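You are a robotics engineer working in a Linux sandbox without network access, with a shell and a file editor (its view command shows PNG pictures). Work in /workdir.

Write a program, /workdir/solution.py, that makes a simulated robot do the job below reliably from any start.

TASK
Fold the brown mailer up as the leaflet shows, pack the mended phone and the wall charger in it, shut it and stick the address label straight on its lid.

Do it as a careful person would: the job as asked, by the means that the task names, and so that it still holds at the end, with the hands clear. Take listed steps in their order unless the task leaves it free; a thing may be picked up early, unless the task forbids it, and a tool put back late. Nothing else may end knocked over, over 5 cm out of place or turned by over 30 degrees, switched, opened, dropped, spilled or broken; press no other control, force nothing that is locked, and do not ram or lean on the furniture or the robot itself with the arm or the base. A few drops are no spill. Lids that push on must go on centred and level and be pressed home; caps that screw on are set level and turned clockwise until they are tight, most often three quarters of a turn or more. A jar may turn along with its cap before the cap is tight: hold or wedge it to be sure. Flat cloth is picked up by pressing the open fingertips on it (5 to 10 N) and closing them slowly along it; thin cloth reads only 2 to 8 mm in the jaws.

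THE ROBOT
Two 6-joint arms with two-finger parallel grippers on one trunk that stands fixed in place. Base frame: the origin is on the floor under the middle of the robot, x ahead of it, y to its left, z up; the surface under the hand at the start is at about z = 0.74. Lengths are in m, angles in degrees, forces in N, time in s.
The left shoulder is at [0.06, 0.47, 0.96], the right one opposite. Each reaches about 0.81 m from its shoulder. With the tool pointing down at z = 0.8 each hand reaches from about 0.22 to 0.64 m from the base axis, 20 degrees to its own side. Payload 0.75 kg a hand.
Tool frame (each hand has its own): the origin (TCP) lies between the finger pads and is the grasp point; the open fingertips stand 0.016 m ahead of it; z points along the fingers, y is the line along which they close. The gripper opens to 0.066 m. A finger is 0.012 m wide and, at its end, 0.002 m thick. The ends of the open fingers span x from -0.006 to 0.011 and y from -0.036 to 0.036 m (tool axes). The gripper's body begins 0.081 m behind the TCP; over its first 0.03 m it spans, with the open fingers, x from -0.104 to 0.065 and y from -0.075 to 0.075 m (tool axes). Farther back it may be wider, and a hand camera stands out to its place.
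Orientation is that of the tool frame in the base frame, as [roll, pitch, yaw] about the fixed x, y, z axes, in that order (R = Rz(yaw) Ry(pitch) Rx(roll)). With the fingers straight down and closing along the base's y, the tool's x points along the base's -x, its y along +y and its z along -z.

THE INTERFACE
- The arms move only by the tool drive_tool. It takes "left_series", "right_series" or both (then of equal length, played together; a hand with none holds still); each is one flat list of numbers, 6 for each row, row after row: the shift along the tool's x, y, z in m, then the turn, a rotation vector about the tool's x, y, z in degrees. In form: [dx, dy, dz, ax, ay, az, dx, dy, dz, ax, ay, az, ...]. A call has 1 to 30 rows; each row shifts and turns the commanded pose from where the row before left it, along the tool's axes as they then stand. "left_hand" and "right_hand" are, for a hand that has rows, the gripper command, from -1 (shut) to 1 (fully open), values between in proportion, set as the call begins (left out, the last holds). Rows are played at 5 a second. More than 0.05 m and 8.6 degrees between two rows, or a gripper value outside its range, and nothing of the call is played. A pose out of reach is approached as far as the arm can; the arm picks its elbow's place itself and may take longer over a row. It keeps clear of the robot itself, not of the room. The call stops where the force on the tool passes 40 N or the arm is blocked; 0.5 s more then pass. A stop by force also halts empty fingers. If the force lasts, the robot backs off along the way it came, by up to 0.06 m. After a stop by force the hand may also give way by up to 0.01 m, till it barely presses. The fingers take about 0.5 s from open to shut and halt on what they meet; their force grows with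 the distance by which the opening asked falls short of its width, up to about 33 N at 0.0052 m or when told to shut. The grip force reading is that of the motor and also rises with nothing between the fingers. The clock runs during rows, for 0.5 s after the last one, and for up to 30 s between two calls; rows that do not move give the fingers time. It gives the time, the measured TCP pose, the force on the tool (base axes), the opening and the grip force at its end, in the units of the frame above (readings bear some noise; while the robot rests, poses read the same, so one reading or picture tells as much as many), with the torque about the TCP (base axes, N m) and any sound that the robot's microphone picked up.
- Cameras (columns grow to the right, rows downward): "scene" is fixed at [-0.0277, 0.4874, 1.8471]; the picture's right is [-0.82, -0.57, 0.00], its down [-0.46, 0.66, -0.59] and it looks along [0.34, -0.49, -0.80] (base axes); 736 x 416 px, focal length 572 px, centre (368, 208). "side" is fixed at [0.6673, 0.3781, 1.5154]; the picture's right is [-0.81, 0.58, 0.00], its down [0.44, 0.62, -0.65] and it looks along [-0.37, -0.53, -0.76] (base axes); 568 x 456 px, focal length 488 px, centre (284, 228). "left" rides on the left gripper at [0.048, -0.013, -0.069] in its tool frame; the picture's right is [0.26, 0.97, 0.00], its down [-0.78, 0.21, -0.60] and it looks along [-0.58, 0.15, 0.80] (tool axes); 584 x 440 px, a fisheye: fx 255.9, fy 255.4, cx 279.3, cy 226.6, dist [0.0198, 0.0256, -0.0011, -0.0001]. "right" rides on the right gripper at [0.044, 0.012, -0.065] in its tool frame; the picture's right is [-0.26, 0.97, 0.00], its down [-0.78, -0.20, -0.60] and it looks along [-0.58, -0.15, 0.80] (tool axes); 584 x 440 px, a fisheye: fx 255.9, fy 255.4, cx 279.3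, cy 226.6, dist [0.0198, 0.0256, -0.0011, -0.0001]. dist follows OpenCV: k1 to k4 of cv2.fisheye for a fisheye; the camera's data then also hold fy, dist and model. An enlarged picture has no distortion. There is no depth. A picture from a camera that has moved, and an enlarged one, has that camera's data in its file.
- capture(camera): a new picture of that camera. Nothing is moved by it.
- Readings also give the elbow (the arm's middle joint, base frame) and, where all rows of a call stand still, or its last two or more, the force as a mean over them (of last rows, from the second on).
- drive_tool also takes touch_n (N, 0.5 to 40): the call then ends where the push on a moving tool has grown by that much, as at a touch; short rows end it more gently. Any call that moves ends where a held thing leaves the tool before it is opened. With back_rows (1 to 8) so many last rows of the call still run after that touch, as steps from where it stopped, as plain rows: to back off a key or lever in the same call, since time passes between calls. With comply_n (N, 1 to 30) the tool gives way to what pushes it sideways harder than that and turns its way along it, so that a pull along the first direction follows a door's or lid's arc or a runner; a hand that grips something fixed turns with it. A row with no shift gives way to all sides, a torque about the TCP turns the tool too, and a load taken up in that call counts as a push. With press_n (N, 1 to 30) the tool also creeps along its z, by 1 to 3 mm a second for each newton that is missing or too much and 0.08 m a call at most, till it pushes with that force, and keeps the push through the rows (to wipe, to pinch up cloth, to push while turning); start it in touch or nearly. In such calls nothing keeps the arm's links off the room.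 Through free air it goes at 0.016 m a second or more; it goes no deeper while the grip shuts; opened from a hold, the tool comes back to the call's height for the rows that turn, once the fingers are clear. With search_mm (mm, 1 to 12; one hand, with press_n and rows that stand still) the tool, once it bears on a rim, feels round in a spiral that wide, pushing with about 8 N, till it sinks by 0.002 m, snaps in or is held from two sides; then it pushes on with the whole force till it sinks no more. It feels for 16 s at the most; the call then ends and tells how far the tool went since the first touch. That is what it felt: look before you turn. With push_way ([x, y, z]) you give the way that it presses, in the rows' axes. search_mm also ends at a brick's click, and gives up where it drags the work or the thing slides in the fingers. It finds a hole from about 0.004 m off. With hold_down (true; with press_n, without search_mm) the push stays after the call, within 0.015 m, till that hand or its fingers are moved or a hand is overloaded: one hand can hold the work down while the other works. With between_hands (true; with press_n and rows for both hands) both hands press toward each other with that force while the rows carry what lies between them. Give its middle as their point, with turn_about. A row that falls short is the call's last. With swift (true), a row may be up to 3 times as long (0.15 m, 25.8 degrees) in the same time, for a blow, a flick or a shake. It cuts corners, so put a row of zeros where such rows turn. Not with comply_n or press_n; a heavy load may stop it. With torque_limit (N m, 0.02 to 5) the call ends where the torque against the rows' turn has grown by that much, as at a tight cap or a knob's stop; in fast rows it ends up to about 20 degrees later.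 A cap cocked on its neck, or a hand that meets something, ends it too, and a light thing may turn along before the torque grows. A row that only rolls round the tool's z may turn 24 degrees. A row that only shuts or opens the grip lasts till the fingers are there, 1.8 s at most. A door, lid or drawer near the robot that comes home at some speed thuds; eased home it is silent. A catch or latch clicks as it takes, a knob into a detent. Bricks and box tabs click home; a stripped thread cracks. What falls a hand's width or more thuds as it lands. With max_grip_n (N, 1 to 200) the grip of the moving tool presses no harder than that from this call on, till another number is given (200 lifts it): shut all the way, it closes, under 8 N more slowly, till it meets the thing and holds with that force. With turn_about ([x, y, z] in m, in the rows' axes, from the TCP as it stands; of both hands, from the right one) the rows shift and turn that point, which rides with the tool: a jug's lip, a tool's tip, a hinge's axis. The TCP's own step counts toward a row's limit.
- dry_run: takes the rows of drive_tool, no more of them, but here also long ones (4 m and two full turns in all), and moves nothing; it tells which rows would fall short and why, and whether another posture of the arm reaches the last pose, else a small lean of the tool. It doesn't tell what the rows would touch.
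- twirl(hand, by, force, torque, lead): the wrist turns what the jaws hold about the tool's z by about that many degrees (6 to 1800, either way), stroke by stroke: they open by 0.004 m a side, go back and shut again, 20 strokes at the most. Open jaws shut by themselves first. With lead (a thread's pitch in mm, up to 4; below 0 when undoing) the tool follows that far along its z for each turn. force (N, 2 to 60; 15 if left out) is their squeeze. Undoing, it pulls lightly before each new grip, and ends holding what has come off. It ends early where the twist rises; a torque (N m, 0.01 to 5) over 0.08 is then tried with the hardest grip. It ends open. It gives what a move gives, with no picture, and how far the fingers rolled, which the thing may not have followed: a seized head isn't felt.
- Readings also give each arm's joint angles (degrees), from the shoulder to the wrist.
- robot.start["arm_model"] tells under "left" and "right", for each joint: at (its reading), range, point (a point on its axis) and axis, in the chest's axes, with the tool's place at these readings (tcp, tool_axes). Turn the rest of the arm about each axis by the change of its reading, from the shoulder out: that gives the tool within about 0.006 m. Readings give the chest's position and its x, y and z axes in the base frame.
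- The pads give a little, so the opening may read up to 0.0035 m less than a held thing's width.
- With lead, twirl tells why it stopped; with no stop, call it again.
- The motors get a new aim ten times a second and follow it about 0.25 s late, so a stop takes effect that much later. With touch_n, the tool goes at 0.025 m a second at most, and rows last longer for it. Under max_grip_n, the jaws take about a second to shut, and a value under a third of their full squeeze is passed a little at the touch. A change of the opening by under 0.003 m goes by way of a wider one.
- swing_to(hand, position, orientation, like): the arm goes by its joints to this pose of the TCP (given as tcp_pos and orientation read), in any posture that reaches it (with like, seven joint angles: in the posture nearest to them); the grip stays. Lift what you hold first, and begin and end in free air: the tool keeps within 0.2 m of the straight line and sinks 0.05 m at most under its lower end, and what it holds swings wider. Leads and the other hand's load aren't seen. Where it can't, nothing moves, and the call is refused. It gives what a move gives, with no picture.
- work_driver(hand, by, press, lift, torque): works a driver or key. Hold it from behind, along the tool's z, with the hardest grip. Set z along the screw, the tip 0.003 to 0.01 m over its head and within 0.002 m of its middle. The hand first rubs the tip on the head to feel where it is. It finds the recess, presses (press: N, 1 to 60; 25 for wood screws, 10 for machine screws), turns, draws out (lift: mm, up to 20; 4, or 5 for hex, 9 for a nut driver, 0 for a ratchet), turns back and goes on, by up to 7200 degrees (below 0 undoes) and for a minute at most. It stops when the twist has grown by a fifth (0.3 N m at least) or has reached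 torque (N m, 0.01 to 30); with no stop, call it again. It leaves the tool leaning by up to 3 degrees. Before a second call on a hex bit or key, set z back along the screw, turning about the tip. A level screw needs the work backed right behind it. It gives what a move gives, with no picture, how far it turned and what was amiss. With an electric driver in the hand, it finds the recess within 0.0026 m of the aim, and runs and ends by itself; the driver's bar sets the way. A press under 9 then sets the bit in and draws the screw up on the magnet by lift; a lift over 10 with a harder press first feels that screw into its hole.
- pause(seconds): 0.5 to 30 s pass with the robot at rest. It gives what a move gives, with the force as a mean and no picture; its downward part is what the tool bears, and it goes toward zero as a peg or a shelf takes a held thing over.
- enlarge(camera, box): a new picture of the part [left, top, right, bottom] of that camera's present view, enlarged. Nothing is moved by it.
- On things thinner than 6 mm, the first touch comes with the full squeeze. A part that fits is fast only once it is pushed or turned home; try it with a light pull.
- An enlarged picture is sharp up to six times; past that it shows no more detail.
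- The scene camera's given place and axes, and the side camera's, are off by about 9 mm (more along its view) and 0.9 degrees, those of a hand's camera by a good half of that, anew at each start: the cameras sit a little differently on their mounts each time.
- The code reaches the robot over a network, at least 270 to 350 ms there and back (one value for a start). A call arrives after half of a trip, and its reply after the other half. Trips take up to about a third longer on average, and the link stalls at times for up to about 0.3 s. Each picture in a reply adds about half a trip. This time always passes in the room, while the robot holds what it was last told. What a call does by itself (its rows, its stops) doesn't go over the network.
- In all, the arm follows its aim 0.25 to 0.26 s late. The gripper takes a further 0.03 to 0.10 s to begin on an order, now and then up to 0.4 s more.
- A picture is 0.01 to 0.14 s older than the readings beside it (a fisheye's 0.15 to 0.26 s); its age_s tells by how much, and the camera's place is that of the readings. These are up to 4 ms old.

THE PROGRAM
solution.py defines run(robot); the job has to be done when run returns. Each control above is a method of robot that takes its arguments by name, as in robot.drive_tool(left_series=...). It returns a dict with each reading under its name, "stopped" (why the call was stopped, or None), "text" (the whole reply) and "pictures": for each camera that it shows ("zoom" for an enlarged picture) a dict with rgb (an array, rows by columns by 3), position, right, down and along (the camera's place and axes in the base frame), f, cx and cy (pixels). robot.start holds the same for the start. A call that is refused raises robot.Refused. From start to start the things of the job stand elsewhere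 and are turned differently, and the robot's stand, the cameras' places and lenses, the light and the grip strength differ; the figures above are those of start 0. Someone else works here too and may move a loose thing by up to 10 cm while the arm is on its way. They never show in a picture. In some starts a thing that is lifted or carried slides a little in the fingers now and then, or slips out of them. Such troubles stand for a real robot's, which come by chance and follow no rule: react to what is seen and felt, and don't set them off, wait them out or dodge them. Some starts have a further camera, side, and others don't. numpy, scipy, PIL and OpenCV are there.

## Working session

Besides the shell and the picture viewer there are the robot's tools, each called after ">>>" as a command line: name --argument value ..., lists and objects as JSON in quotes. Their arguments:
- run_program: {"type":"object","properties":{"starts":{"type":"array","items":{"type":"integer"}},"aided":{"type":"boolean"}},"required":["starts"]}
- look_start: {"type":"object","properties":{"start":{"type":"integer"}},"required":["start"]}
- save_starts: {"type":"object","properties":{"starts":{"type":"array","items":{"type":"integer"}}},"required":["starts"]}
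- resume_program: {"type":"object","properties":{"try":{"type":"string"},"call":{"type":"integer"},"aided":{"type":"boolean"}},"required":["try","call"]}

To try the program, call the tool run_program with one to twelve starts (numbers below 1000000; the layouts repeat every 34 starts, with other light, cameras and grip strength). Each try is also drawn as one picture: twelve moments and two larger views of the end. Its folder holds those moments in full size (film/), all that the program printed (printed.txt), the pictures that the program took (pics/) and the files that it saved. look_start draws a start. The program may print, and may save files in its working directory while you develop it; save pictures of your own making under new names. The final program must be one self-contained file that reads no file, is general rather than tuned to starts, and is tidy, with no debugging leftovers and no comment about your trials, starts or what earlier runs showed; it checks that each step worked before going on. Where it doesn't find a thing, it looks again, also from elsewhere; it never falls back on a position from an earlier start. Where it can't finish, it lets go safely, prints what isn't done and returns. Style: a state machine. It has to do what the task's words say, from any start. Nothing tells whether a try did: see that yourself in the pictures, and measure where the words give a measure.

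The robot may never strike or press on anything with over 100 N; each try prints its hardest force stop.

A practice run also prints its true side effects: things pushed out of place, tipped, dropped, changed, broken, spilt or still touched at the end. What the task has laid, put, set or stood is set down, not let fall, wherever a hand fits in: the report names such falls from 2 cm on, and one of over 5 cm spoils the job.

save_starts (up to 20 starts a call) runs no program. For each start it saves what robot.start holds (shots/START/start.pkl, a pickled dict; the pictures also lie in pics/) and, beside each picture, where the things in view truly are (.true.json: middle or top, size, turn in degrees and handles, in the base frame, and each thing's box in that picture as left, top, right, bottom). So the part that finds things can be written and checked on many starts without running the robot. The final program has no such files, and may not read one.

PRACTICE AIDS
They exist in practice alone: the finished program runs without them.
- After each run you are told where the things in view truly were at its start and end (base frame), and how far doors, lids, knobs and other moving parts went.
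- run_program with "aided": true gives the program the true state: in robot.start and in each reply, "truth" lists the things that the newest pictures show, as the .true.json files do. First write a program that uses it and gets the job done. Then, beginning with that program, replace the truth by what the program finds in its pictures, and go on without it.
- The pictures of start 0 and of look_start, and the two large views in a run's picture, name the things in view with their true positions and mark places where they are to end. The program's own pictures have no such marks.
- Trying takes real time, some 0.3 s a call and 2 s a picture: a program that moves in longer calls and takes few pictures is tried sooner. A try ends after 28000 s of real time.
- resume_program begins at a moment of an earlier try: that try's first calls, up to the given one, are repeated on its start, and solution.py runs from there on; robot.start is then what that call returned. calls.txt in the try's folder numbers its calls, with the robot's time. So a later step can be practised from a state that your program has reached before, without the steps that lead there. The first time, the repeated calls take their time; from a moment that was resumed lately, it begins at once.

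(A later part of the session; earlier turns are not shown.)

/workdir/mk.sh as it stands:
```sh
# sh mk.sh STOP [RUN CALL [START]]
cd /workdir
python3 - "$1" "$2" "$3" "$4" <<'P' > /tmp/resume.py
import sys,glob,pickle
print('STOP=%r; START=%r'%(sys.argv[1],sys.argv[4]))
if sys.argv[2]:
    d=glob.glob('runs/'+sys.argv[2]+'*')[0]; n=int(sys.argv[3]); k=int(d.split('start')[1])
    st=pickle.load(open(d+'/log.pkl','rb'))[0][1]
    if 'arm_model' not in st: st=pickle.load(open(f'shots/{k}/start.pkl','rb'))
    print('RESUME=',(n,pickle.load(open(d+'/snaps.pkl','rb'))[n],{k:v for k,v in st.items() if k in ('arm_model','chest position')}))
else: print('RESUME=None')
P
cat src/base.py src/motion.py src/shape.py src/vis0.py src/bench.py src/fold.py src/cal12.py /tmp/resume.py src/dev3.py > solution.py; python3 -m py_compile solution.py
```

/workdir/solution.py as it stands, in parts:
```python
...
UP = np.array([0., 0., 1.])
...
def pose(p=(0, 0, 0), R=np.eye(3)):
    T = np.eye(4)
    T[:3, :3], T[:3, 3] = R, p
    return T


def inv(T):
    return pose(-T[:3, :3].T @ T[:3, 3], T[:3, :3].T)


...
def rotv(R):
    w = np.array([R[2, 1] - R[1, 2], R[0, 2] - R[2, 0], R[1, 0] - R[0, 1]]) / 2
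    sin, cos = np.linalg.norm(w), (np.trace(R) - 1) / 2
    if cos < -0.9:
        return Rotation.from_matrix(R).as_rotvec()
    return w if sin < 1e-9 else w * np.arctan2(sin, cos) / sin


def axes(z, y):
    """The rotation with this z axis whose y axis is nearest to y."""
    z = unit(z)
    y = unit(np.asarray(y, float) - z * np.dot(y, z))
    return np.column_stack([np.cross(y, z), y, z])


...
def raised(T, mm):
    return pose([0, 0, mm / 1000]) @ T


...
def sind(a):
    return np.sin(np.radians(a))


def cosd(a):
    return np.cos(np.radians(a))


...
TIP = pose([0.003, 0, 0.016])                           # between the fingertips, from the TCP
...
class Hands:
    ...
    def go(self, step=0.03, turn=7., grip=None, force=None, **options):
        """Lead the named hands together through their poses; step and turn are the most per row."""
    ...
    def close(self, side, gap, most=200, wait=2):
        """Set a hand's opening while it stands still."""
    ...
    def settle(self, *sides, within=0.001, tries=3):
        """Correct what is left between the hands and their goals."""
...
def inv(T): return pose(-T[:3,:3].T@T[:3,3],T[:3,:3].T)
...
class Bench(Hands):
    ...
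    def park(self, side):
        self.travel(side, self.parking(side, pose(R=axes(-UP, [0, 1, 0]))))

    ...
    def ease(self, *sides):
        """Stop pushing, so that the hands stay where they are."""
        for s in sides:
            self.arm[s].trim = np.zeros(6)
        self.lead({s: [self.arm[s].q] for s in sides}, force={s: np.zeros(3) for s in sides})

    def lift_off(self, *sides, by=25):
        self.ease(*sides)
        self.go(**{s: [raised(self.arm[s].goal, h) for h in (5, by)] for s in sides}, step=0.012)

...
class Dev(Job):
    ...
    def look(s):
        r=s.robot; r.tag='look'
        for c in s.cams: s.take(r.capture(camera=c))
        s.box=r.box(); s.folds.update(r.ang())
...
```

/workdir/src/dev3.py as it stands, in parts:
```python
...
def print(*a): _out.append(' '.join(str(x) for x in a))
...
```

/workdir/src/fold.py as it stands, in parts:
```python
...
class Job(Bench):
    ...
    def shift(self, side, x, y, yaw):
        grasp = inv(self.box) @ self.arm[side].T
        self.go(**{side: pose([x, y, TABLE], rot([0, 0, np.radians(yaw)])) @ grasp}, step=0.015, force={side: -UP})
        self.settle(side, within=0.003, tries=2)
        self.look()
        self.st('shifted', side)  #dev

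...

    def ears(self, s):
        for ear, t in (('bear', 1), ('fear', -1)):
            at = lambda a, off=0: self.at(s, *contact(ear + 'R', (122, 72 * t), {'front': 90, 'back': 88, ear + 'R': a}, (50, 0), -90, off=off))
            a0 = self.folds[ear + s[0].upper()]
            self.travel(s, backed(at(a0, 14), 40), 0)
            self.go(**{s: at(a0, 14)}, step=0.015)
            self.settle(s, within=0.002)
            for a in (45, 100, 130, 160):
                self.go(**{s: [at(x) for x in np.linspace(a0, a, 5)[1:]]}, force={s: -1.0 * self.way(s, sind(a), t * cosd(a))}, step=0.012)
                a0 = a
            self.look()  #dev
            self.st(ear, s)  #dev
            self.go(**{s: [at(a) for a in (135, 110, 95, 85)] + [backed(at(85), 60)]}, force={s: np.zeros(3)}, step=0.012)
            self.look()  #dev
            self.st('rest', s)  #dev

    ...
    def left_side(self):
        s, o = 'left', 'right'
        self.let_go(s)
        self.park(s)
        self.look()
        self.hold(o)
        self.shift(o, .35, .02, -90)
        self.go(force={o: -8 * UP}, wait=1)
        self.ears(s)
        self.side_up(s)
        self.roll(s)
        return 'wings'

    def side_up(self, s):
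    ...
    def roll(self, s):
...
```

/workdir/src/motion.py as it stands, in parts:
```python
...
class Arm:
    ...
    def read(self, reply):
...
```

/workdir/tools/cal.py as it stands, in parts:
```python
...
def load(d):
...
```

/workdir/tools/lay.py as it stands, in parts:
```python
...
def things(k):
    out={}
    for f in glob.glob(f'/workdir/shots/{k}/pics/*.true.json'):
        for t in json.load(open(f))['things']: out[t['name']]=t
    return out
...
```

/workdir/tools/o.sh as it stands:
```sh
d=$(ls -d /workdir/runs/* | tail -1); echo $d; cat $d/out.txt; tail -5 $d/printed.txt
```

View /workdir/runs/057_start12/film.png

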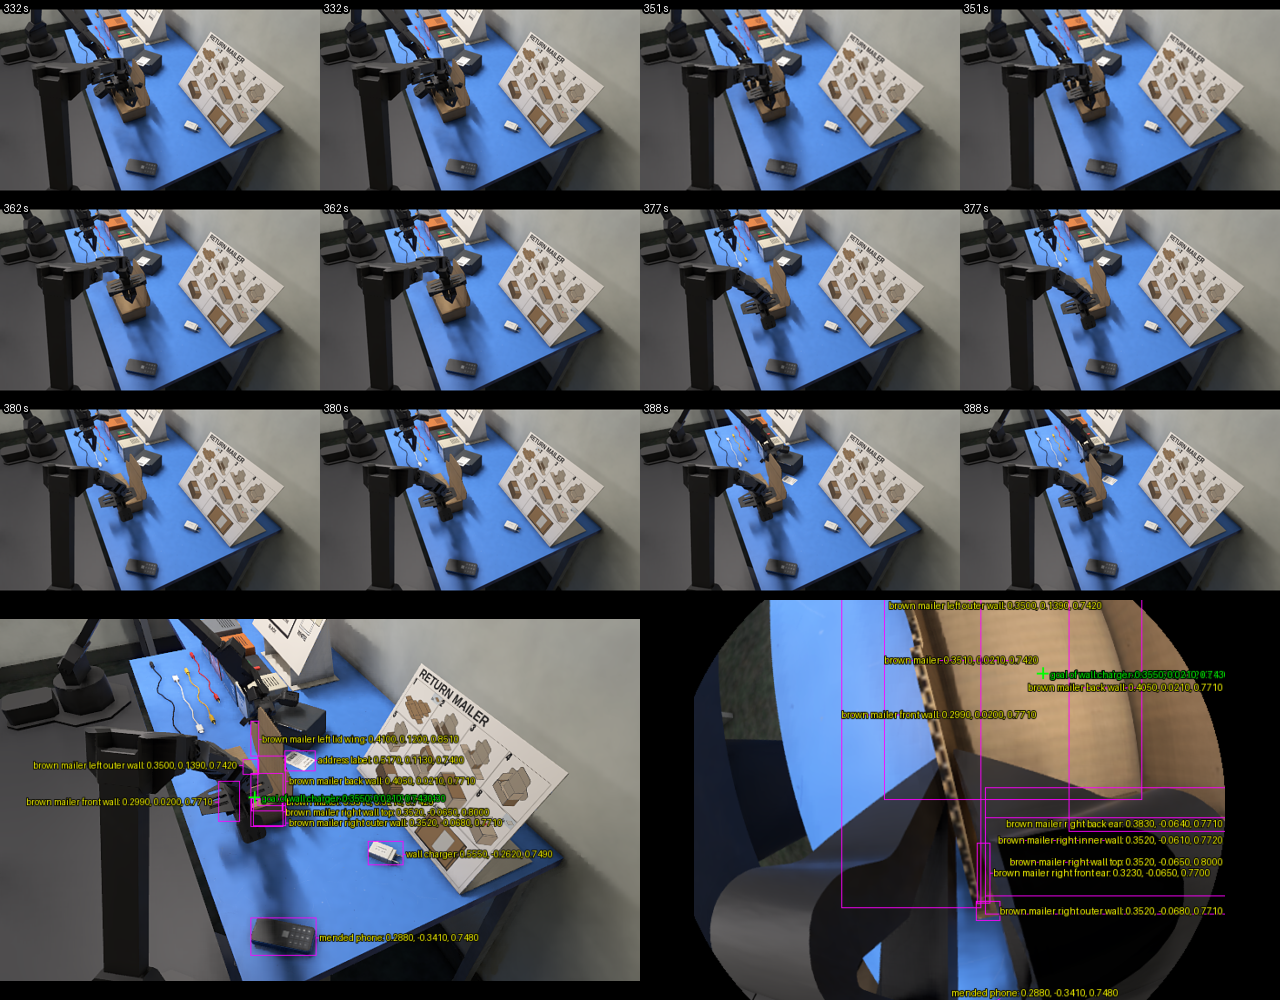

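View /workdir/view/a.png

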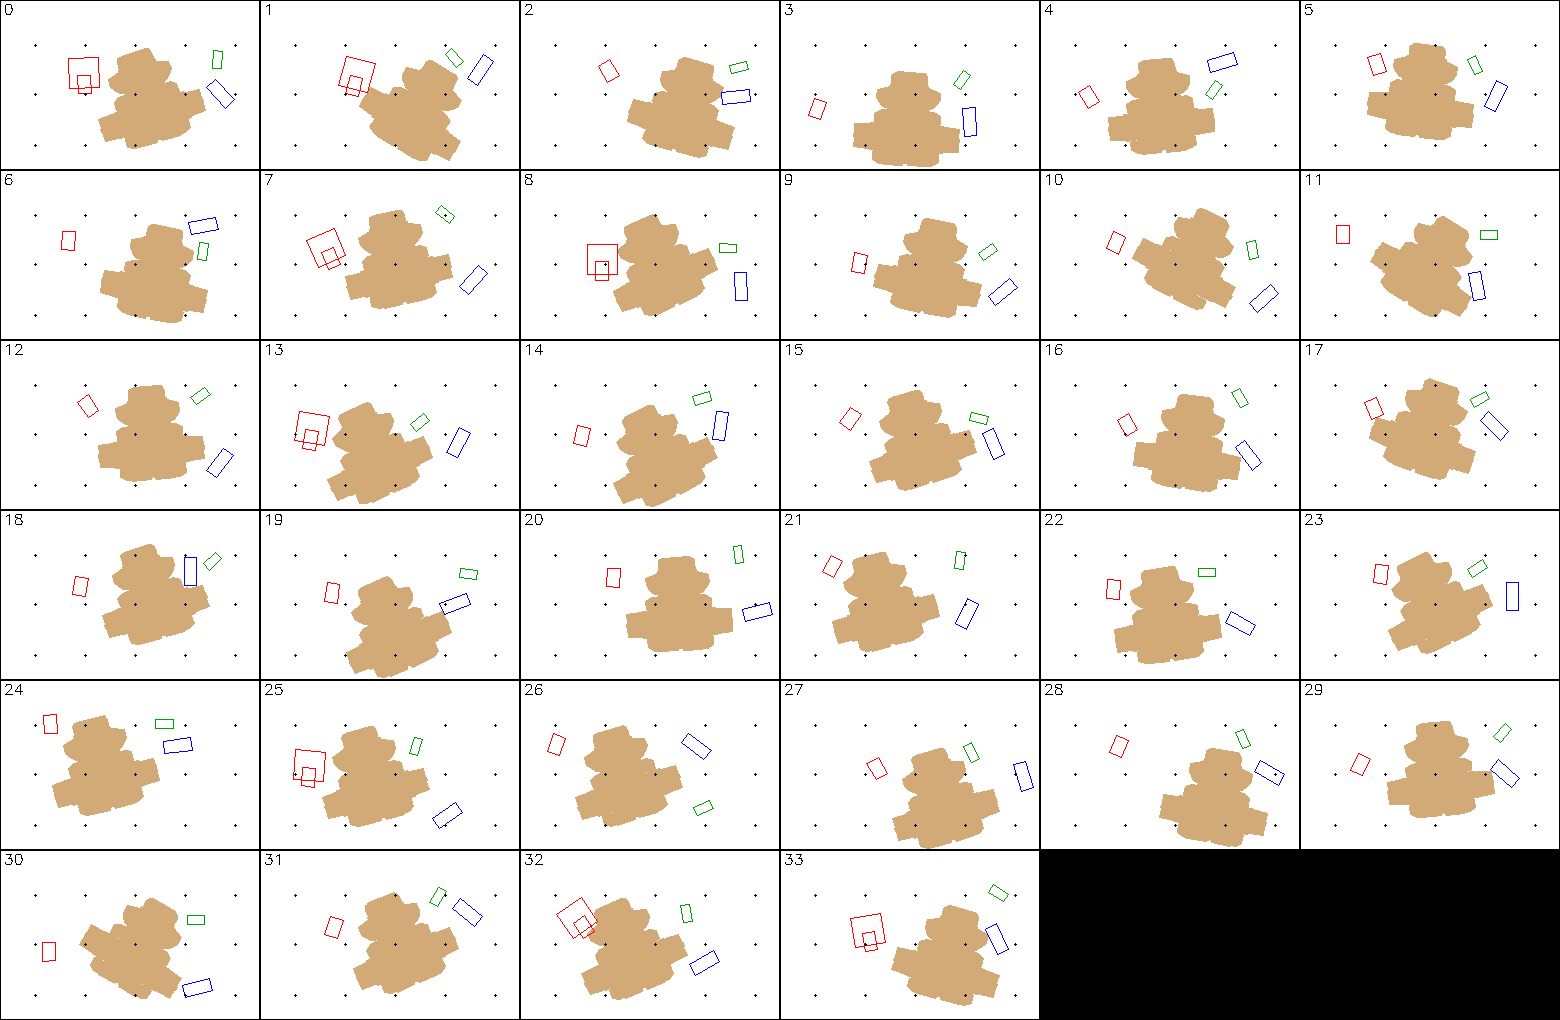

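```bash
cd /workdir; python3 - <<'E'
exec(open('/workdir/tools/lay.py').read().split("if __name__")[0])
import pickle
for k in range(34):
    th=things(k); o=f'{k:2d}'
    for n in ('brown mailer','mended phone','wall charger','address label'):
        t=th.get(n); o+=' | '+('%4.0f %4.0f %4.0f'%(t['centre'][0]*1000,t['centre'][1]*1000,t['yaw']) if t else '   -    -    -')
    st=pickle.load(open(f'shots/{k}/start.pkl','rb'))
    print(o,'side' if 'side' in st['pictures'] else '    ',np.round(np.array(st['pictures']['scene']['position'])*100))
E
python3 - <<'E'
import pickle,numpy as np
L=pickle.load(open('/workdir/runs/057_start12/log.pkl','rb'))
for tag,r,*x in L[-4:]:
    print(x[0],r.get('left_tcp_pos'),r.get('left_orientation'),r.get('left_force'),r.get('left_elbow'))
E
```

```text
 0 |  319  -69  -73 |  405 -342   44 |  541 -329   -3 |  442  202  -89 side [ -3.  49. 185.]
 1 |  284  -60 -121 |  500 -343  -34 |  548 -237   43 |  437  163 -104 side [ 66.  30. 159.]
 2 |  282 -103 -105 |  392 -324   95 |  510 -336  -77 |  496  185  -59 side [ 72.  39. 148.]
 3 |  228   34  -93 |  292 -219 -177 |  460 -187  -36 |  344  391 -109 side [ 71. 138. 180.]
 4 |  281   53  -85 |  529 -189  -73 |  420 -156  143 |  391  344  -58 side [ 69. -34. 159.]
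 5 |  341   58  -97 |  395 -243  -25 |  519 -161   23 |  522  232  -72 side [ 11.  92. 156.]
 6 |  294  -75 -101 |  556 -274  102 |  453 -272   -8 |  497  265  -94 side [ 62.  68. 133.]
 7 |  352  -17  -78 |  341 -314  -42 |  603 -201 -128 |  427  257  -67 side [ 20.  59. 145.]
 8 |  339  -42  -66 |  315 -344    1 |  467 -293  -91 |  376  211  -90 side [ -9. -43. 153.]
 9 |  317  -50 -101 |  291 -351  130 |  452 -292  128 |  407  222 -101 side [-37. -80. 217.]
10 |  368  -37 -118 |  266 -357  131 |  460 -309   10 |  488  237 -113 side [ -2. -75. 135.]
11 |  342   56 -122 |  316 -169 -169 |  520 -215   89 |  522  369  -91 side [ 11.  76. 135.]
12 |  332  -66  -85 |  288 -341  -37 |  555 -262  -54 |  515  187  -56 side [ 18. -72. 147.]
13 |  266   59  -66 |  369 -254  151 |  450  -99  131 |  380  339  -99 side [ 21. -67. 134.]
14 |  258  -43  -64 |  436 -263   -8 |  546 -189  106 |  397  292 -104 side [ 11.  72. 135.]
15 |  313  -32  -73 |  365 -313   23 |  466 -257 -103 |  465  258 -124 side [ 68. -65. 132.]
16 |  295  -48  -98 |  319 -294 -142 |  547 -260 -151 |  440  191  -61 side [ 24. -73. 137.]
17 |  359   51 -109 |  436 -238   45 |  543 -180  -61 |  506  243  -67 side [  9.  85. 169.]
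18 |  375  -84  -73 |  535 -222  179 |  575 -310  132 |  474  218 -101 side [ 24.  55. 149.]
19 |  249  -16  -67 |  404 -241  -69 |  524 -295  -96 |  448  251  -98 side [ 71. -55. 147.]
20 |  328  -99  -87 |  372 -411  -74 |  603 -334 -174 |  509  166  -91 side [ 15. -79. 140.]
21 |  344  116  -75 |  364 -207  154 |  577 -181  173 |  553  330 -118 side [ 36.  64. 152.]
22 |  286   28  -82 |  325 -262 -119 |  530 -127   90 |  462  247  -94 side [  7.  94. 147.]
23 |  349  -22  -64 |  435 -309  180 |  546 -170  -55 |  523  216  -95 side [ 23.  57. 140.]
24 |  369  116  -75 |  517 -171   97 |  604 -118  -90 |  603  337  -87 side [ 22.  73. 185.]
25 |  326   76  -74 |  239 -210  -55 |  514  -84  -16 |  391  346  -95 side [ 15. -66. 134.]
26 |  330  104  -72 |  514 -165 -127 |  268 -194  112 |  521  394 -109 side [-10. 119. 206.]
27 |  239 -124  -74 |  395 -434 -163 |  490 -226 -155 |  426  151  -60 side [ 71. -48. 160.]
28 |  239 -154 -100 |  408 -379 -121 |  545 -272   22 |  515  225 -112 side [ 62.  42. 153.]
29 |  348  -23  -84 |  405 -279 -131 |  567 -271  137 |  441  298 -117 side [ 13.  64. 145.]
30 |  334   17 -121 |  229 -250  -76 |  500 -245   91 |  373  344  -89 side [ 57. -69. 139.]
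31 |  346  -44  -67 |  530 -290   50 |  593 -172  -29 |  470  244 -109 side [ 21.  58. 147.]
32 |  322   82  -68 |  328 -198  121 |  526 -126   10 |  471  284  -55 side [-13. -48. 182.]
33 |  290 -122 -105 |  423 -327 -154 |  607 -334   57 |  413  180  -81 side [ 26.  66. 140.]
drive_tool [0.2899, 0.2462, 0.9261] [-166.7, 7.0, 174.3] [2.3, -2.2, -1.5] [0.0686, 0.4619, 1.267]
drive_tool [0.4582, 0.1589, 0.804] [-129.4, 5.2, 176.1] [-4.6, 2.4, 13.0] [0.2764, 0.3829, 1.1587]
drive_tool [0.458, 0.1424, 0.7809] [-130.1, 4.3, 176.6] [5.4, -2.8, -1.9] [0.2837, 0.3705, 1.1424]
swing_to [0.4575, 0.1428, 0.7805] [-130.2, 4.3, 176.4] [-2.6, 0.7, -1.1] [0.2837, 0.3705, 1.1424]
```

```bash
cd /workdir; sed -i 's/self.shift(o, .35, .02, -90)/self.shift(o, .315, -.06, -90)/; s/self.shift(.left., .34, -.01, -90)/self.shift("left", .33, -.03, -90)/' src/fold.py; sh mk.sh next 056 273 left_side
```

```text
(no output)
```

>>> resume_program --try "runs/056_start12" --call 273 --aided true

```text
start 12: the program ran to its end; ended at 405 s after 32 calls; force stops 0; side effects: rp mailer front is still touched; picture: runs/058_start12/film.png
truly, at the start (base frame, m): brown mailer middle [0.332, -0.066, 0.741], turned -85.0 degrees; mended phone middle [0.288, -0.341, 0.748], turned -37.0 degrees; brown mailer inside top [0.336, -0.066, 0.743], turned -85.0 degrees; wall charger middle [0.555, -0.262, 0.749], turned -54.0 degrees; address label middle [0.515, 0.187, 0.815], turned -56.0 degrees; brown mailer left outer wall middle [0.321, 0.051, 0.741], turned to -0.0 degrees (shut 90.0, open 0.0); brown mailer left wall top middle [0.318, 0.084, 0.741], turned to -0.0 degrees (shut 90.0, open 0.0); brown mailer left back ear middle [0.401, 0.048, 0.741],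 turned to 0.0 degrees (shut 90.0, open 0.0); brown mailer left inner wall middle [0.315, 0.116, 0.741], turned to -0.0 degrees (shut 90.0, open 0.0); brown mailer left front ear middle [0.243, 0.034, 0.741], turned to -0.0 degrees (shut 90.0, open 0.0); brown mailer left lid wing middle [0.483, 0.046, 0.741], turned to 0.0 degrees (shut 90.0, open 0.0); brown mailer back wall middle [0.412, -0.059, 0.741], turned to -0.0 degrees (shut 90.0, open 0.0); brown mailer front wall middle [0.251, -0.073, 0.741], turned to 0.0 degrees (shut 90.0, open 0.0); brown mailer right inner wall middle [0.348, -0.248, 0.741], turned to -0.0 degrees (shut 90.0, open 0.0); brown mailer right wall top middle [0.345, -0.217, 0.741], turned to -0.0 degrees (shut 90.0, open 0.0); brown mailer right outer wall middle [0.342, -0.184, 0.741], turned to -0.0 degrees (shut 90.0, open 0.0)
truly, at the end (base frame, m): brown mailer middle [0.312, -0.061, 0.741], turned -89.0 degrees; mended phone middle [0.288, -0.341, 0.748], turned -37.0 degrees; brown mailer inside top [0.316, -0.061, 0.743], turned -89.0 degrees; wall charger middle [0.555, -0.262, 0.749], turned -54.0 degrees; address label middle [0.515, 0.187, 0.815], turned -56.0 degrees; brown mailer right front ear middle [0.285, -0.147, 0.77], turned to 89.4 degrees (shut 90.0, open 0.0); brown mailer left front ear middle [0.256, 0.045, 0.77], turned to -5.8 degrees (shut 90.0, open 0.0); brown mailer front wall middle [0.26, -0.062, 0.771], turned to 89.2 degrees (shut 90.0, open 0.0); brown mailer right inner wall middle [0.314, -0.143, 0.772], turned to 86.8 degrees (shut 90.0, open 0.0); brown mailer right wall top middle [0.314, -0.146, 0.8], turned to 92.5 degrees (shut 90.0, open 0.0); brown mailer right outer wall middle [0.314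, -0.15, 0.771], turned to 89.5 degrees (shut 90.0, open 0.0); brown mailer left wall top middle [0.309, 0.09, 0.742], turned to 1.1 degrees (shut 90.0, open 0.0); brown mailer right back ear middle [0.346, -0.146, 0.772], turned to 89.4 degrees (shut 90.0, open 0.0); brown mailer left outer wall middle [0.31, 0.057, 0.742], turned to 0.7 degrees (shut 90.0, open 0.0); brown mailer left inner wall middle [0.308, 0.122, 0.744], turned to 1.1 degrees (shut 90.0, open 0.0); brown mailer back wall middle [0.367, -0.06, 0.771], turned to 84.3 degrees (shut 90.0, open 0.0)
truly, parts that move: brown mailer left outer wall turns from 90 (shut) to 0 (open) degrees: -0 at the start, -0 to 0.8 on the way, 0.7 at the end; brown mailer left wall top turns from 90 (shut) to 0 (open) degrees: -0 at the start, -0 to 1.1 on the way, 1.1 at the end; brown mailer left back ear turns from 90 (shut) to 0 (open) degrees: 0 at the start, -28.2 to 147.2 on the way, 79.1 at the end; brown mailer left inner wall turns from 90 (shut) to 0 (open) degrees: -0 at the start, -0 to 1.2 on the way, 1.1 at the end; brown mailer left front ear turns from 90 (shut) to 0 (open) degrees: -0 at the start, -5.9 to -0 on the way, -5.8 at the end; brown mailer left lid wing turns from 90 (shut) to 0 (open) degrees: 0 at the start, -2.7 to 0.2 on the way, -1.4 at the end; brown mailer back wall turns from 90 (shut) to 0 (open) degrees: -0 at the start, -0 to 86 on the way, 84.3 at the end; brown mailer front wall turns from 90 (shut) to 0 (open) degrees: 0 at the start, 0 to 89.2 on the way, 89.2 at the end
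```

```bash
cd /workdir; sh tools/o.sh
```

```text
/workdir/runs/058_start12
== #273 left_side
#287 holds r 45,-52,32.8 e(-1,-0,0.8) g1.4/33 box(0,0,0,t1) lid=-1
#290 shifted r 45,-51,33.3 e(-2,-0,0.5) g1.4/33 box(0,0,-0,t1) 
#299 bear l -61,30,21.9 e(-2,2,-0.7) g0.0/26 box(0,0,-0) bearL=147 wingL=-3
#302 rest l -135,19,63.1 e(2,1,1.4) g0.0/26 box(0,0,-0) bearL=79
[('left_side', 854), ('ears', 809), ('go', 256), ('lead', 277), ('play', 297), ('drive', 305)] Trouble("left hand out of reach, approached as far as the arm can: row 2 (row 2: the arm would meet the robot's body; short by 0.006 m and 0.0 degrees)")
```

```bash
cd /workdir; sh mk.sh next 058 302 probe; cat >> solution.py <<'E'
def probe(self):
    s='left'; arm=self.arm[s]; self.park(s); res=[]
    def ask(Ts):
        rows=[]; A=arm.command
        for T in Ts:
            T=T@inv(TIP); D=inv(A)@T; rows+=D[:3,3].tolist()+np.degrees(rotv(D[:3,:3])).tolist(); A=T
        return self.robot.r.dry_run(left_series=rows)['text']
    for name,R in (('vert s0',axes(-UP,[0,1,0])),('vert s90',axes(-UP,[1,0,0])),('lean50',axes([0,-sind(50),-cosd(50)],[0,1,0]))):
        for y in (0.1,0.16,0.22,0.28,0.34):
            for z in (.77,):
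                A=pose([.33,y,z],R); B=pose([.1,y,z],R)
                t=ask([raised(A,100),A,B]); print(name,y,z,t[:330].replace('\n',' / '))
    return 'next'
Dev.probe=probe
E
```

```text
(no output)
```

>>> resume_program --try "runs/058_start12" --call 302 --aided true

```text
start 12: the program ran to its end; ended at 408 s after 16 calls; force stops 0; side effects: rp mailer front is still touched; picture: runs/059_start12/film.png
truly, at the start (base frame, m): brown mailer middle [0.332, -0.066, 0.741], turned -85.0 degrees; mended phone middle [0.288, -0.341, 0.748], turned -37.0 degrees; brown mailer inside top [0.336, -0.066, 0.743], turned -85.0 degrees; wall charger middle [0.555, -0.262, 0.749], turned -54.0 degrees; address label middle [0.515, 0.187, 0.815], turned -56.0 degrees; brown mailer left outer wall middle [0.321, 0.051, 0.741], turned to -0.0 degrees (shut 90.0, open 0.0); brown mailer left wall top middle [0.318, 0.084, 0.741], turned to -0.0 degrees (shut 90.0, open 0.0); brown mailer left back ear middle [0.401, 0.048, 0.741], turned to 0.0 degrees (shut 90.0, open 0.0); brown mailer left inner wall middle [0.315, 0.116, 0.741], turned to -0.0 degrees (shut 90.0, open 0.0); brown mailer left front ear middle [0.243, 0.034, 0.741], turned to -0.0 degrees (shut 90.0, open 0.0); brown mailer left lid wing middle [0.483, 0.046, 0.741], turned to 0.0 degrees (shut 90.0, open 0.0); brown mailer back wall middle [0.412, -0.059, 0.741], turned to -0.0 degrees (shut 90.0, open 0.0); brown mailer front wall middle [0.251, -0.073, 0.741], turned to 0.0 degrees (shut 90.0, open 0.0); brown mailer right inner wall middle [0.348, -0.248, 0.741], turned to -0.0 degrees (shut 90.0, open 0.0); brown mailer right wall top middle [0.345, -0.217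, 0.741], turned to -0.0 degrees (shut 90.0, open 0.0); brown mailer right outer wall middle [0.342, -0.184, 0.741], turned to -0.0 degrees (shut 90.0, open 0.0)
truly, at the end (base frame, m): brown mailer middle [0.312, -0.061, 0.741], turned -89.0 degrees; mended phone middle [0.288, -0.341, 0.748], turned -37.0 degrees; brown mailer inside top [0.316, -0.061, 0.743], turned -89.0 degrees; wall charger middle [0.555, -0.262, 0.749], turned -54.0 degrees; address label middle [0.515, 0.187, 0.815], turned -56.0 degrees; brown mailer right front ear middle [0.285, -0.147, 0.77], turned to 89.4 degrees (shut 90.0, open 0.0); brown mailer front wall middle [0.26, -0.062, 0.771], turned to 89.2 degrees (shut 90.0, open 0.0); brown mailer right inner wall middle [0.314, -0.142, 0.772], turned to 86.8 degrees (shut 90.0, open 0.0); brown mailer right wall top middle [0.314, -0.146, 0.8], turned to 92.5 degrees (shut 90.0, open 0.0); brown mailer right outer wall middle [0.314, -0.15, 0.771], turned to 89.5 degrees (shut 90.0, open 0.0); brown mailer right back ear middle [0.346, -0.145, 0.772], turned to 89.4 degrees (shut 90.0, open 0.0); brown mailer back wall middle [0.367, -0.06, 0.771], turned to 84.3 degrees (shut 90.0, open 0.0); brown mailer right lid wing middle [0.377, -0.158, 0.85], turned to 1.2 degrees (shut 90.0, open 0.0); brown mailer lid middle [0.375, -0.06, 0.85], turned to -0.8 degrees (shut 90.0, open 0.0); brown mailer left front ear middle [0.256, 0.045, 0.77], turned to -5.8 degrees (shut 90.0, open 0.0); brown mailer left back ear middle [0.342, 0.029, 0.772], turned to 79.0 degrees (shut 90.0, open 0.0)
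truly, parts that move: brown mailer left outer wall turns from 90 (shut) to 0 (open) degrees: -0 at the start, -0 to 0.8 on the way, 0.7 at the end; brown mailer left wall top turns from 90 (shut) to 0 (open) degrees: -0 at the start, -0 to 1.1 on the way, 1.1 at the end; brown mailer left back ear turns from 90 (shut) to 0 (open) degrees: 0 at the start, -28.2 to 147.2 on the way, 79 at the end; brown mailer left inner wall turns from 90 (shut) to 0 (open) degrees: -0 at the start, -0 to 1.2 on the way, 1.1 at the end; brown mailer left front ear turns from 90 (shut) to 0 (open) degrees: -0 at the start, -5.9 to -0 on the way, -5.8 at the end; brown mailer left lid wing turns from 90 (shut) to 0 (open) degrees: 0 at the start, -2.7 to 0.2 on the way, -1.4 at the end; brown mailer back wall turns from 90 (shut) to 0 (open) degrees: -0 at the start, -0 to 86 on the way, 84.3 at the end; brown mailer front wall turns from 90 (shut) to 0 (open) degrees: 0 at the start, 0 to 89.2 on the way, 89.2 at the end
```

```bash
cd /workdir; sh tools/o.sh
```

```text
/workdir/runs/059_start12
== #302 probe
vert s0 0.1 0.77 left hand would fall short: row 3 (row 3: the arm would meet the robot's body; short by 0.102 m and 0.0 degrees; no clear posture reaches the last pose from here)
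vert s0 0.16 0.77 left hand would fall short: row 3 (row 3: the arm would meet the robot's body; short by 0.102 m and 0.0 degrees; no clear posture reaches the last pose from here)
vert s0 0.22 0.77 left hand would fall short: row 3 (row 3: the arm would meet the robot's body; short by 0.102 m and 0.0 degrees; no clear posture reaches the last pose from here)
vert s0 0.28 0.77 left hand would fall short: row 3 (row 3: the arm would meet the robot's body; short by 0.104 m and 0.0 degrees; no clear posture reaches the last pose from here)
vert s0 0.34 0.77 left hand would fall short: row 3 (row 3: the arm would meet the robot's body; short by 0.104 m and 0.0 degrees; no clear posture reaches the last pose from here)
vert s90 0.1 0.77 left hand would fall short: row 3 (row 3: the arm would meet the robot's body; short by 0.103 m and 0.0 degrees; no clear posture reaches the last pose from here)
vert s90 0.16 0.77 left hand would fall short: row 3 (row 3: the arm would meet the robot's body; short by 0.103 m and 0.0 degrees; no clear posture reaches the last pose from here)
vert s90 0.22 0.77 left hand would fall short: row 3 (row 3: the arm would meet the robot's body; short by 0.103 m and 0.0 degrees; no clear posture reaches the last pose from here)
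vert s90 0.28 0.77 left hand would fall short: row 3 (row 3: the arm would meet the robot's body; short by 0.103 m and 0.0 degrees; no clear posture reaches the last pose from here)
vert s90 0.34 0.77 left hand would fall short: row 3 (row 3: the arm would meet the robot's body; short by 0.103 m and 0.0 degrees; no clear posture reaches the last pose from here)
lean50 0.1 0.77 left hand would fall short: row 3 (row 3: the arm would meet the robot's body; short by 0.134 m and 0.0 degrees; no clear posture reaches the last pose from here)
lean50 0.16 0.77 left hand would fall short: row 3 (row 3: the arm would meet the robot's body; short by 0.134 m and 0.0 degrees; no clear posture reaches the last pose from here)
lean50 0.22 0.77 left hand would fall short: row 3 (row 3: the arm would meet the robot's body; short by 0.134 m and 0.0 degrees; no clear posture reaches the last pose from here)
lean50 0.28 0.77 left hand would fall short: row 3 (row 3: the arm would meet the robot's body; short by 0.134 m and 0.0 degrees; no clear posture reaches the last pose from here)
lean50 0.34 0.77 left hand would fall short: row 3 (row 3: the arm would meet the robot's body; short by 0.134 m and 0.0 degrees; no clear posture reaches the last pose from here)
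== #303 next {'topL': 1, 'bearL': 79, 'innerL': 1, 'fearL': -6, 'wingL': -1, 'back': 84, 'front': 89, 'innerR': 87, 'topR': 92, 'outerR': 90, 'fearR': 89, 'bearR': 89, 'wingR': 1}
```

```bash
cd /workdir; sed -i "s/def ears(self, s):/def ears(self, s, which=(('bear', 1), ('fear', -1))):/; s/for ear, t in (('bear', 1), ('fear', -1)):/for ear, t in which:/" src/fold.py; sh mk.sh next 058 302 probe; cat >> solution.py <<'E'
def probe(self):
    s,o='left','right'
    self.shift(o,.34,-.06,-92); self.go(force={o: -8 * UP}, wait=1)
    self.ears(s,(('fear',-1),))
    self.side_up(s); self.roll(s)
    return 'wings'
Dev.probe=probe
E
```

```text
(no output)
```

>>> resume_program --try "runs/058_start12" --call 302 --aided true

```text
start 12: the program ran to its end; ended at 521 s after 107 calls; force stops 0; side effects: none; picture: runs/060_start12/film.png
truly, at the start (base frame, m): brown mailer middle [0.332, -0.066, 0.741], turned -85.0 degrees; mended phone middle [0.288, -0.341, 0.748], turned -37.0 degrees; brown mailer inside top [0.336, -0.066, 0.743], turned -85.0 degrees; wall charger middle [0.555, -0.262, 0.749], turned -54.0 degrees; address label middle [0.515, 0.187, 0.815], turned -56.0 degrees; brown mailer left outer wall middle [0.321, 0.051, 0.741], turned to -0.0 degrees (shut 90.0, open 0.0); brown mailer left wall top middle [0.318, 0.084, 0.741], turned to -0.0 degrees (shut 90.0, open 0.0); brown mailer left back ear middle [0.401, 0.048, 0.741], turned to 0.0 degrees (shut 90.0, open 0.0); brown mailer left inner wall middle [0.315, 0.116, 0.741], turned to -0.0 degrees (shut 90.0, open 0.0); brown mailer left front ear middle [0.243, 0.034, 0.741], turned to -0.0 degrees (shut 90.0, open 0.0); brown mailer left lid wing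 middle [0.483, 0.046, 0.741], turned to 0.0 degrees (shut 90.0, open 0.0); brown mailer back wall middle [0.412, -0.059, 0.741], turned to -0.0 degrees (shut 90.0, open 0.0); brown mailer front wall middle [0.251, -0.073, 0.741], turned to 0.0 degrees (shut 90.0, open 0.0); brown mailer right inner wall middle [0.348, -0.248, 0.741], turned to -0.0 degrees (shut 90.0, open 0.0); brown mailer right wall top middle [0.345, -0.217, 0.741], turned to -0.0 degrees (shut 90.0, open 0.0); brown mailer right outer wall middle [0.342, -0.184, 0.741], turned to -0.0 degrees (shut 90.0, open 0.0)
truly, at the end (base frame, m): brown mailer middle [0.334, -0.052, 0.741], turned -89.0 degrees; mended phone middle [0.288, -0.341, 0.748], turned -37.0 degrees; brown mailer inside top [0.338, -0.052, 0.743], turned -89.0 degrees; wall charger middle [0.555, -0.262, 0.749], turned -54.0 degrees; address label middle [0.515, 0.187, 0.815], turned -56.0 degrees; brown mailer left lid wing middle [0.373, 0.048, 0.85], turned to 7.8 degrees (shut 90.0, open 0.0); brown mailer left inner wall middle [0.331, 0.045, 0.802], turned to 52.7 degrees (shut 90.0, open 0.0); brown mailer left wall top middle [0.331, 0.074, 0.79], turned to 60.0 degrees (shut 90.0, open 0.0); brown mailer left back ear middle [0.36, 0.035, 0.769], turned to 87.1 degrees (shut 90.0, open 0.0); brown mailer left outer wall middle [0.331, 0.056, 0.764], turned to 49.3 degrees (shut 90.0, open 0.0); brown mailer left front ear middle [0.303, 0.034, 0.769], turned to 87.1 degrees (shut 90.0, open 0.0); brown mailer tuck flap middle [0.371, -0.051, 0.925], turned to -0.1 degrees (shut 90.0, open 0.0); brown mailer lid middle [0.379, -0.051, 0.85], turned to 4.6 degrees (shut 90.0, open 0.0); brown mailer right lid wing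 middle [0.382, -0.149, 0.85], turned to -1.4 degrees (shut 90.0, open 0.0); brown mailer right wall top middle [0.336, -0.137, 0.8], turned to 91.9 degrees (shut 90.0, open 0.0); brown mailer back wall middle [0.385, -0.05, 0.771], turned to 91.2 degrees (shut 90.0, open 0.0)
truly, parts that move: brown mailer left outer wall turns from 90 (shut) to 0 (open) degrees: -0 at the start, -0 to 90.5 on the way, 49.3 at the end; brown mailer left wall top turns from 90 (shut) to 0 (open) degrees: -0 at the start, -0 to 97.8 on the way, 60 at the end; brown mailer left back ear turns from 90 (shut) to 0 (open) degrees: 0 at the start, 0 to 93.4 on the way, 87.1 at the end; brown mailer left inner wall turns from 90 (shut) to 0 (open) degrees: -0 at the start, -0 to 89.6 on the way, 52.7 at the end; brown mailer left front ear turns from 90 (shut) to 0 (open) degrees: -0 at the start, -5.8 to 156.8 on the way, 87.1 at the end; brown mailer left lid wing turns from 90 (shut) to 0 (open) degrees: 0 at the start, -1.4 to 21.3 on the way, 7.8 at the end; brown mailer back wall turns from 90 (shut) to 0 (open) degrees: -0 at the start, -0 to 91.2 on the way, 91.2 at the end; brown mailer front wall turns from 90 (shut) to 0 (open) degrees: 0 at the start, 0 to 91.3 on the way, 91.2 at the end
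```

```bash
cd /workdir; sh tools/o.sh
```

```text
/workdir/runs/060_start12
== #302 probe
#305 shifted r 45,-52,31.7 e(-2,-1,0.3) g1.6/33 box(0,0,0) bearL=79
#314 fear l -54,-30,19.8 e(0,-2,-2.0) g0.0/25 box(0,0,0) fearL=157
#317 rest l -137,-13,61.7 e(-0,2,1.4) g0.0/26 box(0,0,0) fearL=84
#323 lifted l -238,-12,22.7 e(-0,-0,0.7) g0.0/26 r 51,-51,42.3 e(-3,1,0.9) g1.6/33 box(0,0,0,t14) 
#324 under l -183,-14,21.8 e(-1,-2,-0.2) g0.0/26 r 51,-52,42.0 e(-2,0,0.6) g1.6/33 box(-0,0,-0,t14) 
#326 lowered l -179,-11,43.5 e(-1,1,-1.1) g0.0/26 r 44,-50,31.4 e(0,2,-0.0) g1.6/33 box(0,3,-2) outerL=27 topL=9 innerL=8
#329 up l -142,-16,84.8 e(0,2,1.3) g0.0/26 r 45,-52,31.3 e(0,2,-0.0) g1.6/33 box(0,0,-0) outerL=57 fearL=87
#332 up l -92,-13,98.8 e(1,-1,-0.4) g0.0/26 r 45,-52,31.3 e(-0,1,-0.0) g1.6/33 box(0,0,-0) outerL=86 topL=7 innerL=6 fearL=89
#336 roll l -105,-6,77.1 e(-2,2,-0.3) g45.0/0 box(0,0,0) outerL=90 topL=12 bearL=90 innerL=8
#339 roll l -100,-5,69.9 e(-5,2,-0.1) g44.8/0 box(0,0,0) topL=43 innerL=10
#342 roll l -95,-6,61.0 e(-3,2,-1.0) g45.4/0 box(0,0,0) topL=85
#345 roll l -75,-6,58.3 e(-3,2,-1.7) g49.0/0 box(0,0,0) topL=88 innerL=7
#348 roll l -70,-6,51.5 e(1,2,1.5) g47.5/0 box(0,0,0) topL=93 innerL=10
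#351 roll l -72,-6,40.4 e(1,2,2.4) g42.2/0 box(0,0,0) topL=96 innerL=28
#354 roll l -75,-7,28.9 e(2,1,2.9) g33.6/1 box(0,0,0) topL=98 innerL=47
#357 roll l -77,-7,22.8 e(2,0,0.8) g23.1/1 box(0,0,-0) innerL=61
#360 roll l -79,-8,22.7 e(1,-2,-3.3) g21.2/10 box(0,0,-0,t1) topL=95 innerL=66
#363 roll l -80,-8,24.8 e(2,-2,-3.2) g18.8/10 box(0,0,0,t1) topL=85 innerL=80
#367 down l -81,-8,20.0 e(2,-1,1.0) g17.2/9 box(0,0,0) topL=80 innerL=88
#380 free l -77,-8,87.6 e(-0,0,1.2) g0.0/26 box(0,0,0) outerL=52 topL=57 bearL=83 innerL=50 fearL=86
== #380 wings
#388 wing l -108,47,104.7 e(-2,6,1.1) g0.0/26 box(0,0,-0,t2) outerL=50 bearL=87 wingL=6 front=91
#391 wing l -80,45,108.6 e(-7,15,3.3) g0.0/26 box(0,0,-0,t3) topL=59 wingL=10 lid=14
#394 wing l -68,47,105.4 e(-9,17,0.8) g0.0/26 box(0,0,0,t2) topL=63 innerL=55 wingL=21
#397 wing l -56,61,108.0 e(-9,18,4.7) g0.0/26 box(0,0,-0) lid=16
#400 wing l -51,66,107.0 e(-8,16,4.5) g0.0/26 box(0,0,-0) wingL=13
#403 rest l -128,32,140.5 e(0,1,0.9) g0.0/26 box(0,0,-0,t2) topL=60 innerL=53 wingL=8 back=91
[('wings', 930), ('hold', 785), ('travel', 616)] Trouble('the left hand finds no clear way to [ 0.283 -0.022  0.821]')
```

```bash
cd /workdir; sh mk.sh next 060 354 probe; cat >> solution.py <<'E'
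def probe(self):
    s='left'
    at = lambda u, z, lean=0, gap=9: self.at(s, [u, -8, z], (lean, -6), 90, (-1, 0), gap)
    self.go(**{s: [at(60,18,0,32),at(59,11,0,32)]}, grip={s:.032}, force={s: 0*UP}, step=.006, sliding=True); self.look(); self.st('low',s)
    self.go(**{s: [at(90-g,z,0,g) for g,z in ((26,11),(20,13),(14,15),(9,17))]}, grip={s:0}, force={s: 1*UP}, step=.004, max_grip_n=25, sliding=True, wait=3); self.look(); self.st('closed',s)
    for k in range(3):
        if self.arm[s].gap<.0105: break
        self.go(**{s: raised(self.arm[s].goal,3)}, step=.002, sliding=True, wait=2); self.look(); self.st('more',s)
    self.close(s, 0, 9, wait=3); self.st('soft',s)
    self.go(**{s: at(81, 10)}, force={s: -14 * UP}, step=0.003, sliding=True, wait=1)
    self.look(); self.st('down', s)
    self.ease(s)
    self.close(s, 0.03)
    self.go(**{s: at(69, 80, 0, 30)})
    self.look(); self.st('off', s)
    top = lambda z: self.at(s, [79.5, -8, z], (0, -6), 0)
    self.go(**{s: top(70)}, grip={s: 0}, turn=8)
    self.settle(s)
    self.go(**{s: top(61)}, step=0.003)
    self.go(force={s: -9 * UP}, wait=1)
    self.lift_off(s)
    self.look(); self.st('free', s)
    return 'next'
Dev.probe=probe
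E
```

```text
(no output)
```

>>> resume_program --try "runs/060_start12" --call 354 --aided true

```text
start 12: the program ran to its end; ended at 484 s after 25 calls; force stops 0; side effects: rp mailer front is still touched; picture: runs/061_start12/film.png
truly, at the start (base frame, m): brown mailer middle [0.332, -0.066, 0.741], turned -85.0 degrees; mended phone middle [0.288, -0.341, 0.748], turned -37.0 degrees; brown mailer inside top [0.336, -0.066, 0.743], turned -85.0 degrees; wall charger middle [0.555, -0.262, 0.749], turned -54.0 degrees; address label middle [0.515, 0.187, 0.815], turned -56.0 degrees; brown mailer left outer wall middle [0.321, 0.051, 0.741], turned to -0.0 degrees (shut 90.0, open 0.0); brown mailer left wall top middle [0.318, 0.084, 0.741], turned to -0.0 degrees (shut 90.0, open 0.0); brown mailer left back ear middle [0.401, 0.048, 0.741], turned to 0.0 degrees (shut 90.0, open 0.0); brown mailer left inner wall middle [0.315, 0.116, 0.741], turned to -0.0 degrees (shut 90.0, open 0.0); brown mailer left front ear middle [0.243, 0.034, 0.741], turned to -0.0 degrees (shut 90.0, open 0.0); brown mailer left lid wing middle [0.483, 0.046, 0.741], turned to 0.0 degrees (shut 90.0, open 0.0); brown mailer back wall middle [0.412, -0.059, 0.741], turned to -0.0 degrees (shut 90.0, open 0.0); brown mailer front wall middle [0.251, -0.073, 0.741], turned to 0.0 degrees (shut 90.0, open 0.0); brown mailer right inner wall middle [0.348, -0.248, 0.741], turned to -0.0 degrees (shut 90.0, open 0.0); brown mailer right wall top middle [0.345, -0.217, 0.741], turned to -0.0 degrees (shut 90.0, open 0.0); brown mailer right outer wall middle [0.342, -0.184, 0.741], turned to -0.0 degrees (shut 90.0, open 0.0)
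truly, at the end (base frame, m): brown mailer middle [0.339, -0.057, 0.742], turned -91.0 degrees; mended phone middle [0.288, -0.341, 0.748], turned -37.0 degrees; brown mailer inside top [0.343, -0.057, 0.743], turned -91.0 degrees; wall charger middle [0.555, -0.262, 0.749], turned -54.0 degrees; address label middle [0.515, 0.187, 0.815], turned -56.0 degrees; brown mailer right front ear middle [0.309, -0.142, 0.77], turned to 89.4 degrees (shut 90.0, open 0.0); brown mailer left wall top middle [0.34, 0.028, 0.801], turned to 90.3 degrees (shut 90.0, open 0.0); brown mailer front wall middle [0.288, -0.057, 0.771], turned to 89.6 degrees (shut 90.0, open 0.0); brown mailer right inner wall middle [0.339, -0.139, 0.772], turned to 86.9 degrees (shut 90.0, open 0.0); brown mailer right wall top middle [0.338, -0.142, 0.8], turned to 92.4 degrees (shut 90.0, open 0.0); brown mailer right outer wall middle [0.338, -0.146, 0.771], turned to 89.5 degrees (shut 90.0, open 0.0); brown mailer left inner wall middle [0.34, 0.024, 0.772], turned to 89.0 degrees (shut 90.0, open 0.0); brown mailer left outer wall middle [0.34, 0.031, 0.771], turned to 89.5 degrees (shut 90.0, open 0.0); brown mailer left lid wing middle [0.401, 0.041, 0.85], turned to -1.3 degrees (shut 90.0, open 0.0); brown mailer left front ear middle [0.311, 0.028, 0.77], turned to 89.4 degrees (shut 90.0, open 0.0); brown mailer left back ear middle [0.371, 0.028, 0.771], turned to 89.4 degrees (shut 90.0, open 0.0)
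truly, parts that move: brown mailer left outer wall turns from 90 (shut) to 0 (open) degrees: -0 at the start, -0 to 90.5 on the way, 89.5 at the end; brown mailer left wall top turns from 90 (shut) to 0 (open) degrees: -0 at the start, -0 to 97.7 on the way, 90.3 at the end; brown mailer left back ear turns from 90 (shut) to 0 (open) degrees: 0 at the start, 0 to 90.6 on the way, 89.4 at the end; brown mailer left inner wall turns from 90 (shut) to 0 (open) degrees: -0 at the start, -0 to 110 on the way, 89 at the end; brown mailer left front ear turns from 90 (shut) to 0 (open) degrees: -0 at the start, -5.8 to 156.8 on the way, 89.4 at the end; brown mailer left lid wing turns from 90 (shut) to 0 (open) degrees: 0 at the start, -1.4 to 0 on the way, -1.3 at the end; brown mailer back wall turns from 90 (shut) to 0 (open) degrees: -0 at the start, -0 to 84.3 on the way, 84.3 at the end; brown mailer front wall turns from 90 (shut) to 0 (open) degrees: 0 at the start, 0 to 90.3 on the way, 89.6 at the end
```

```bash
cd /workdir; sh tools/o.sh
```

```text
/workdir/runs/061_start12
== #354 probe
#357 low l -73,-7,13.4 e(1,1,2.4) g32.3/2 box(0,0,0) topL=98 innerL=56
#360 closed l -85,-7,15.1 e(0,0,-1.9) g8.1/23 box(0,0,-0) topL=70 innerL=110
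#361 soft l -85,-7,15.3 e(0,-0,-1.7) g8.1/24 box(0,0,-0) 
#364 down l -85,-6,14.6 e(1,1,4.6) g8.1/23 box(0,0,0) topL=72 innerL=108
#369 off l -84,-5,80.3 e(-0,2,0.3) g30.5/0 box(0,0,-0) topL=78 innerL=102
  SOUND click
#379 free l -78,-9,85.6 e(1,0,0.1) g0.2/24 box(0,0,-0) topL=90 innerL=89
== #379 next {'outerL': 90, 'topL': 90, 'bearL': 89, 'innerL': 89, 'fearL': 89, 'wingL': -1, 'back': 84, 'front': 90, 'innerR': 87, 'topR': 92, 'outerR': 90, 'fearR': 89, 'bearR': 89, 'wingR': 1}
```

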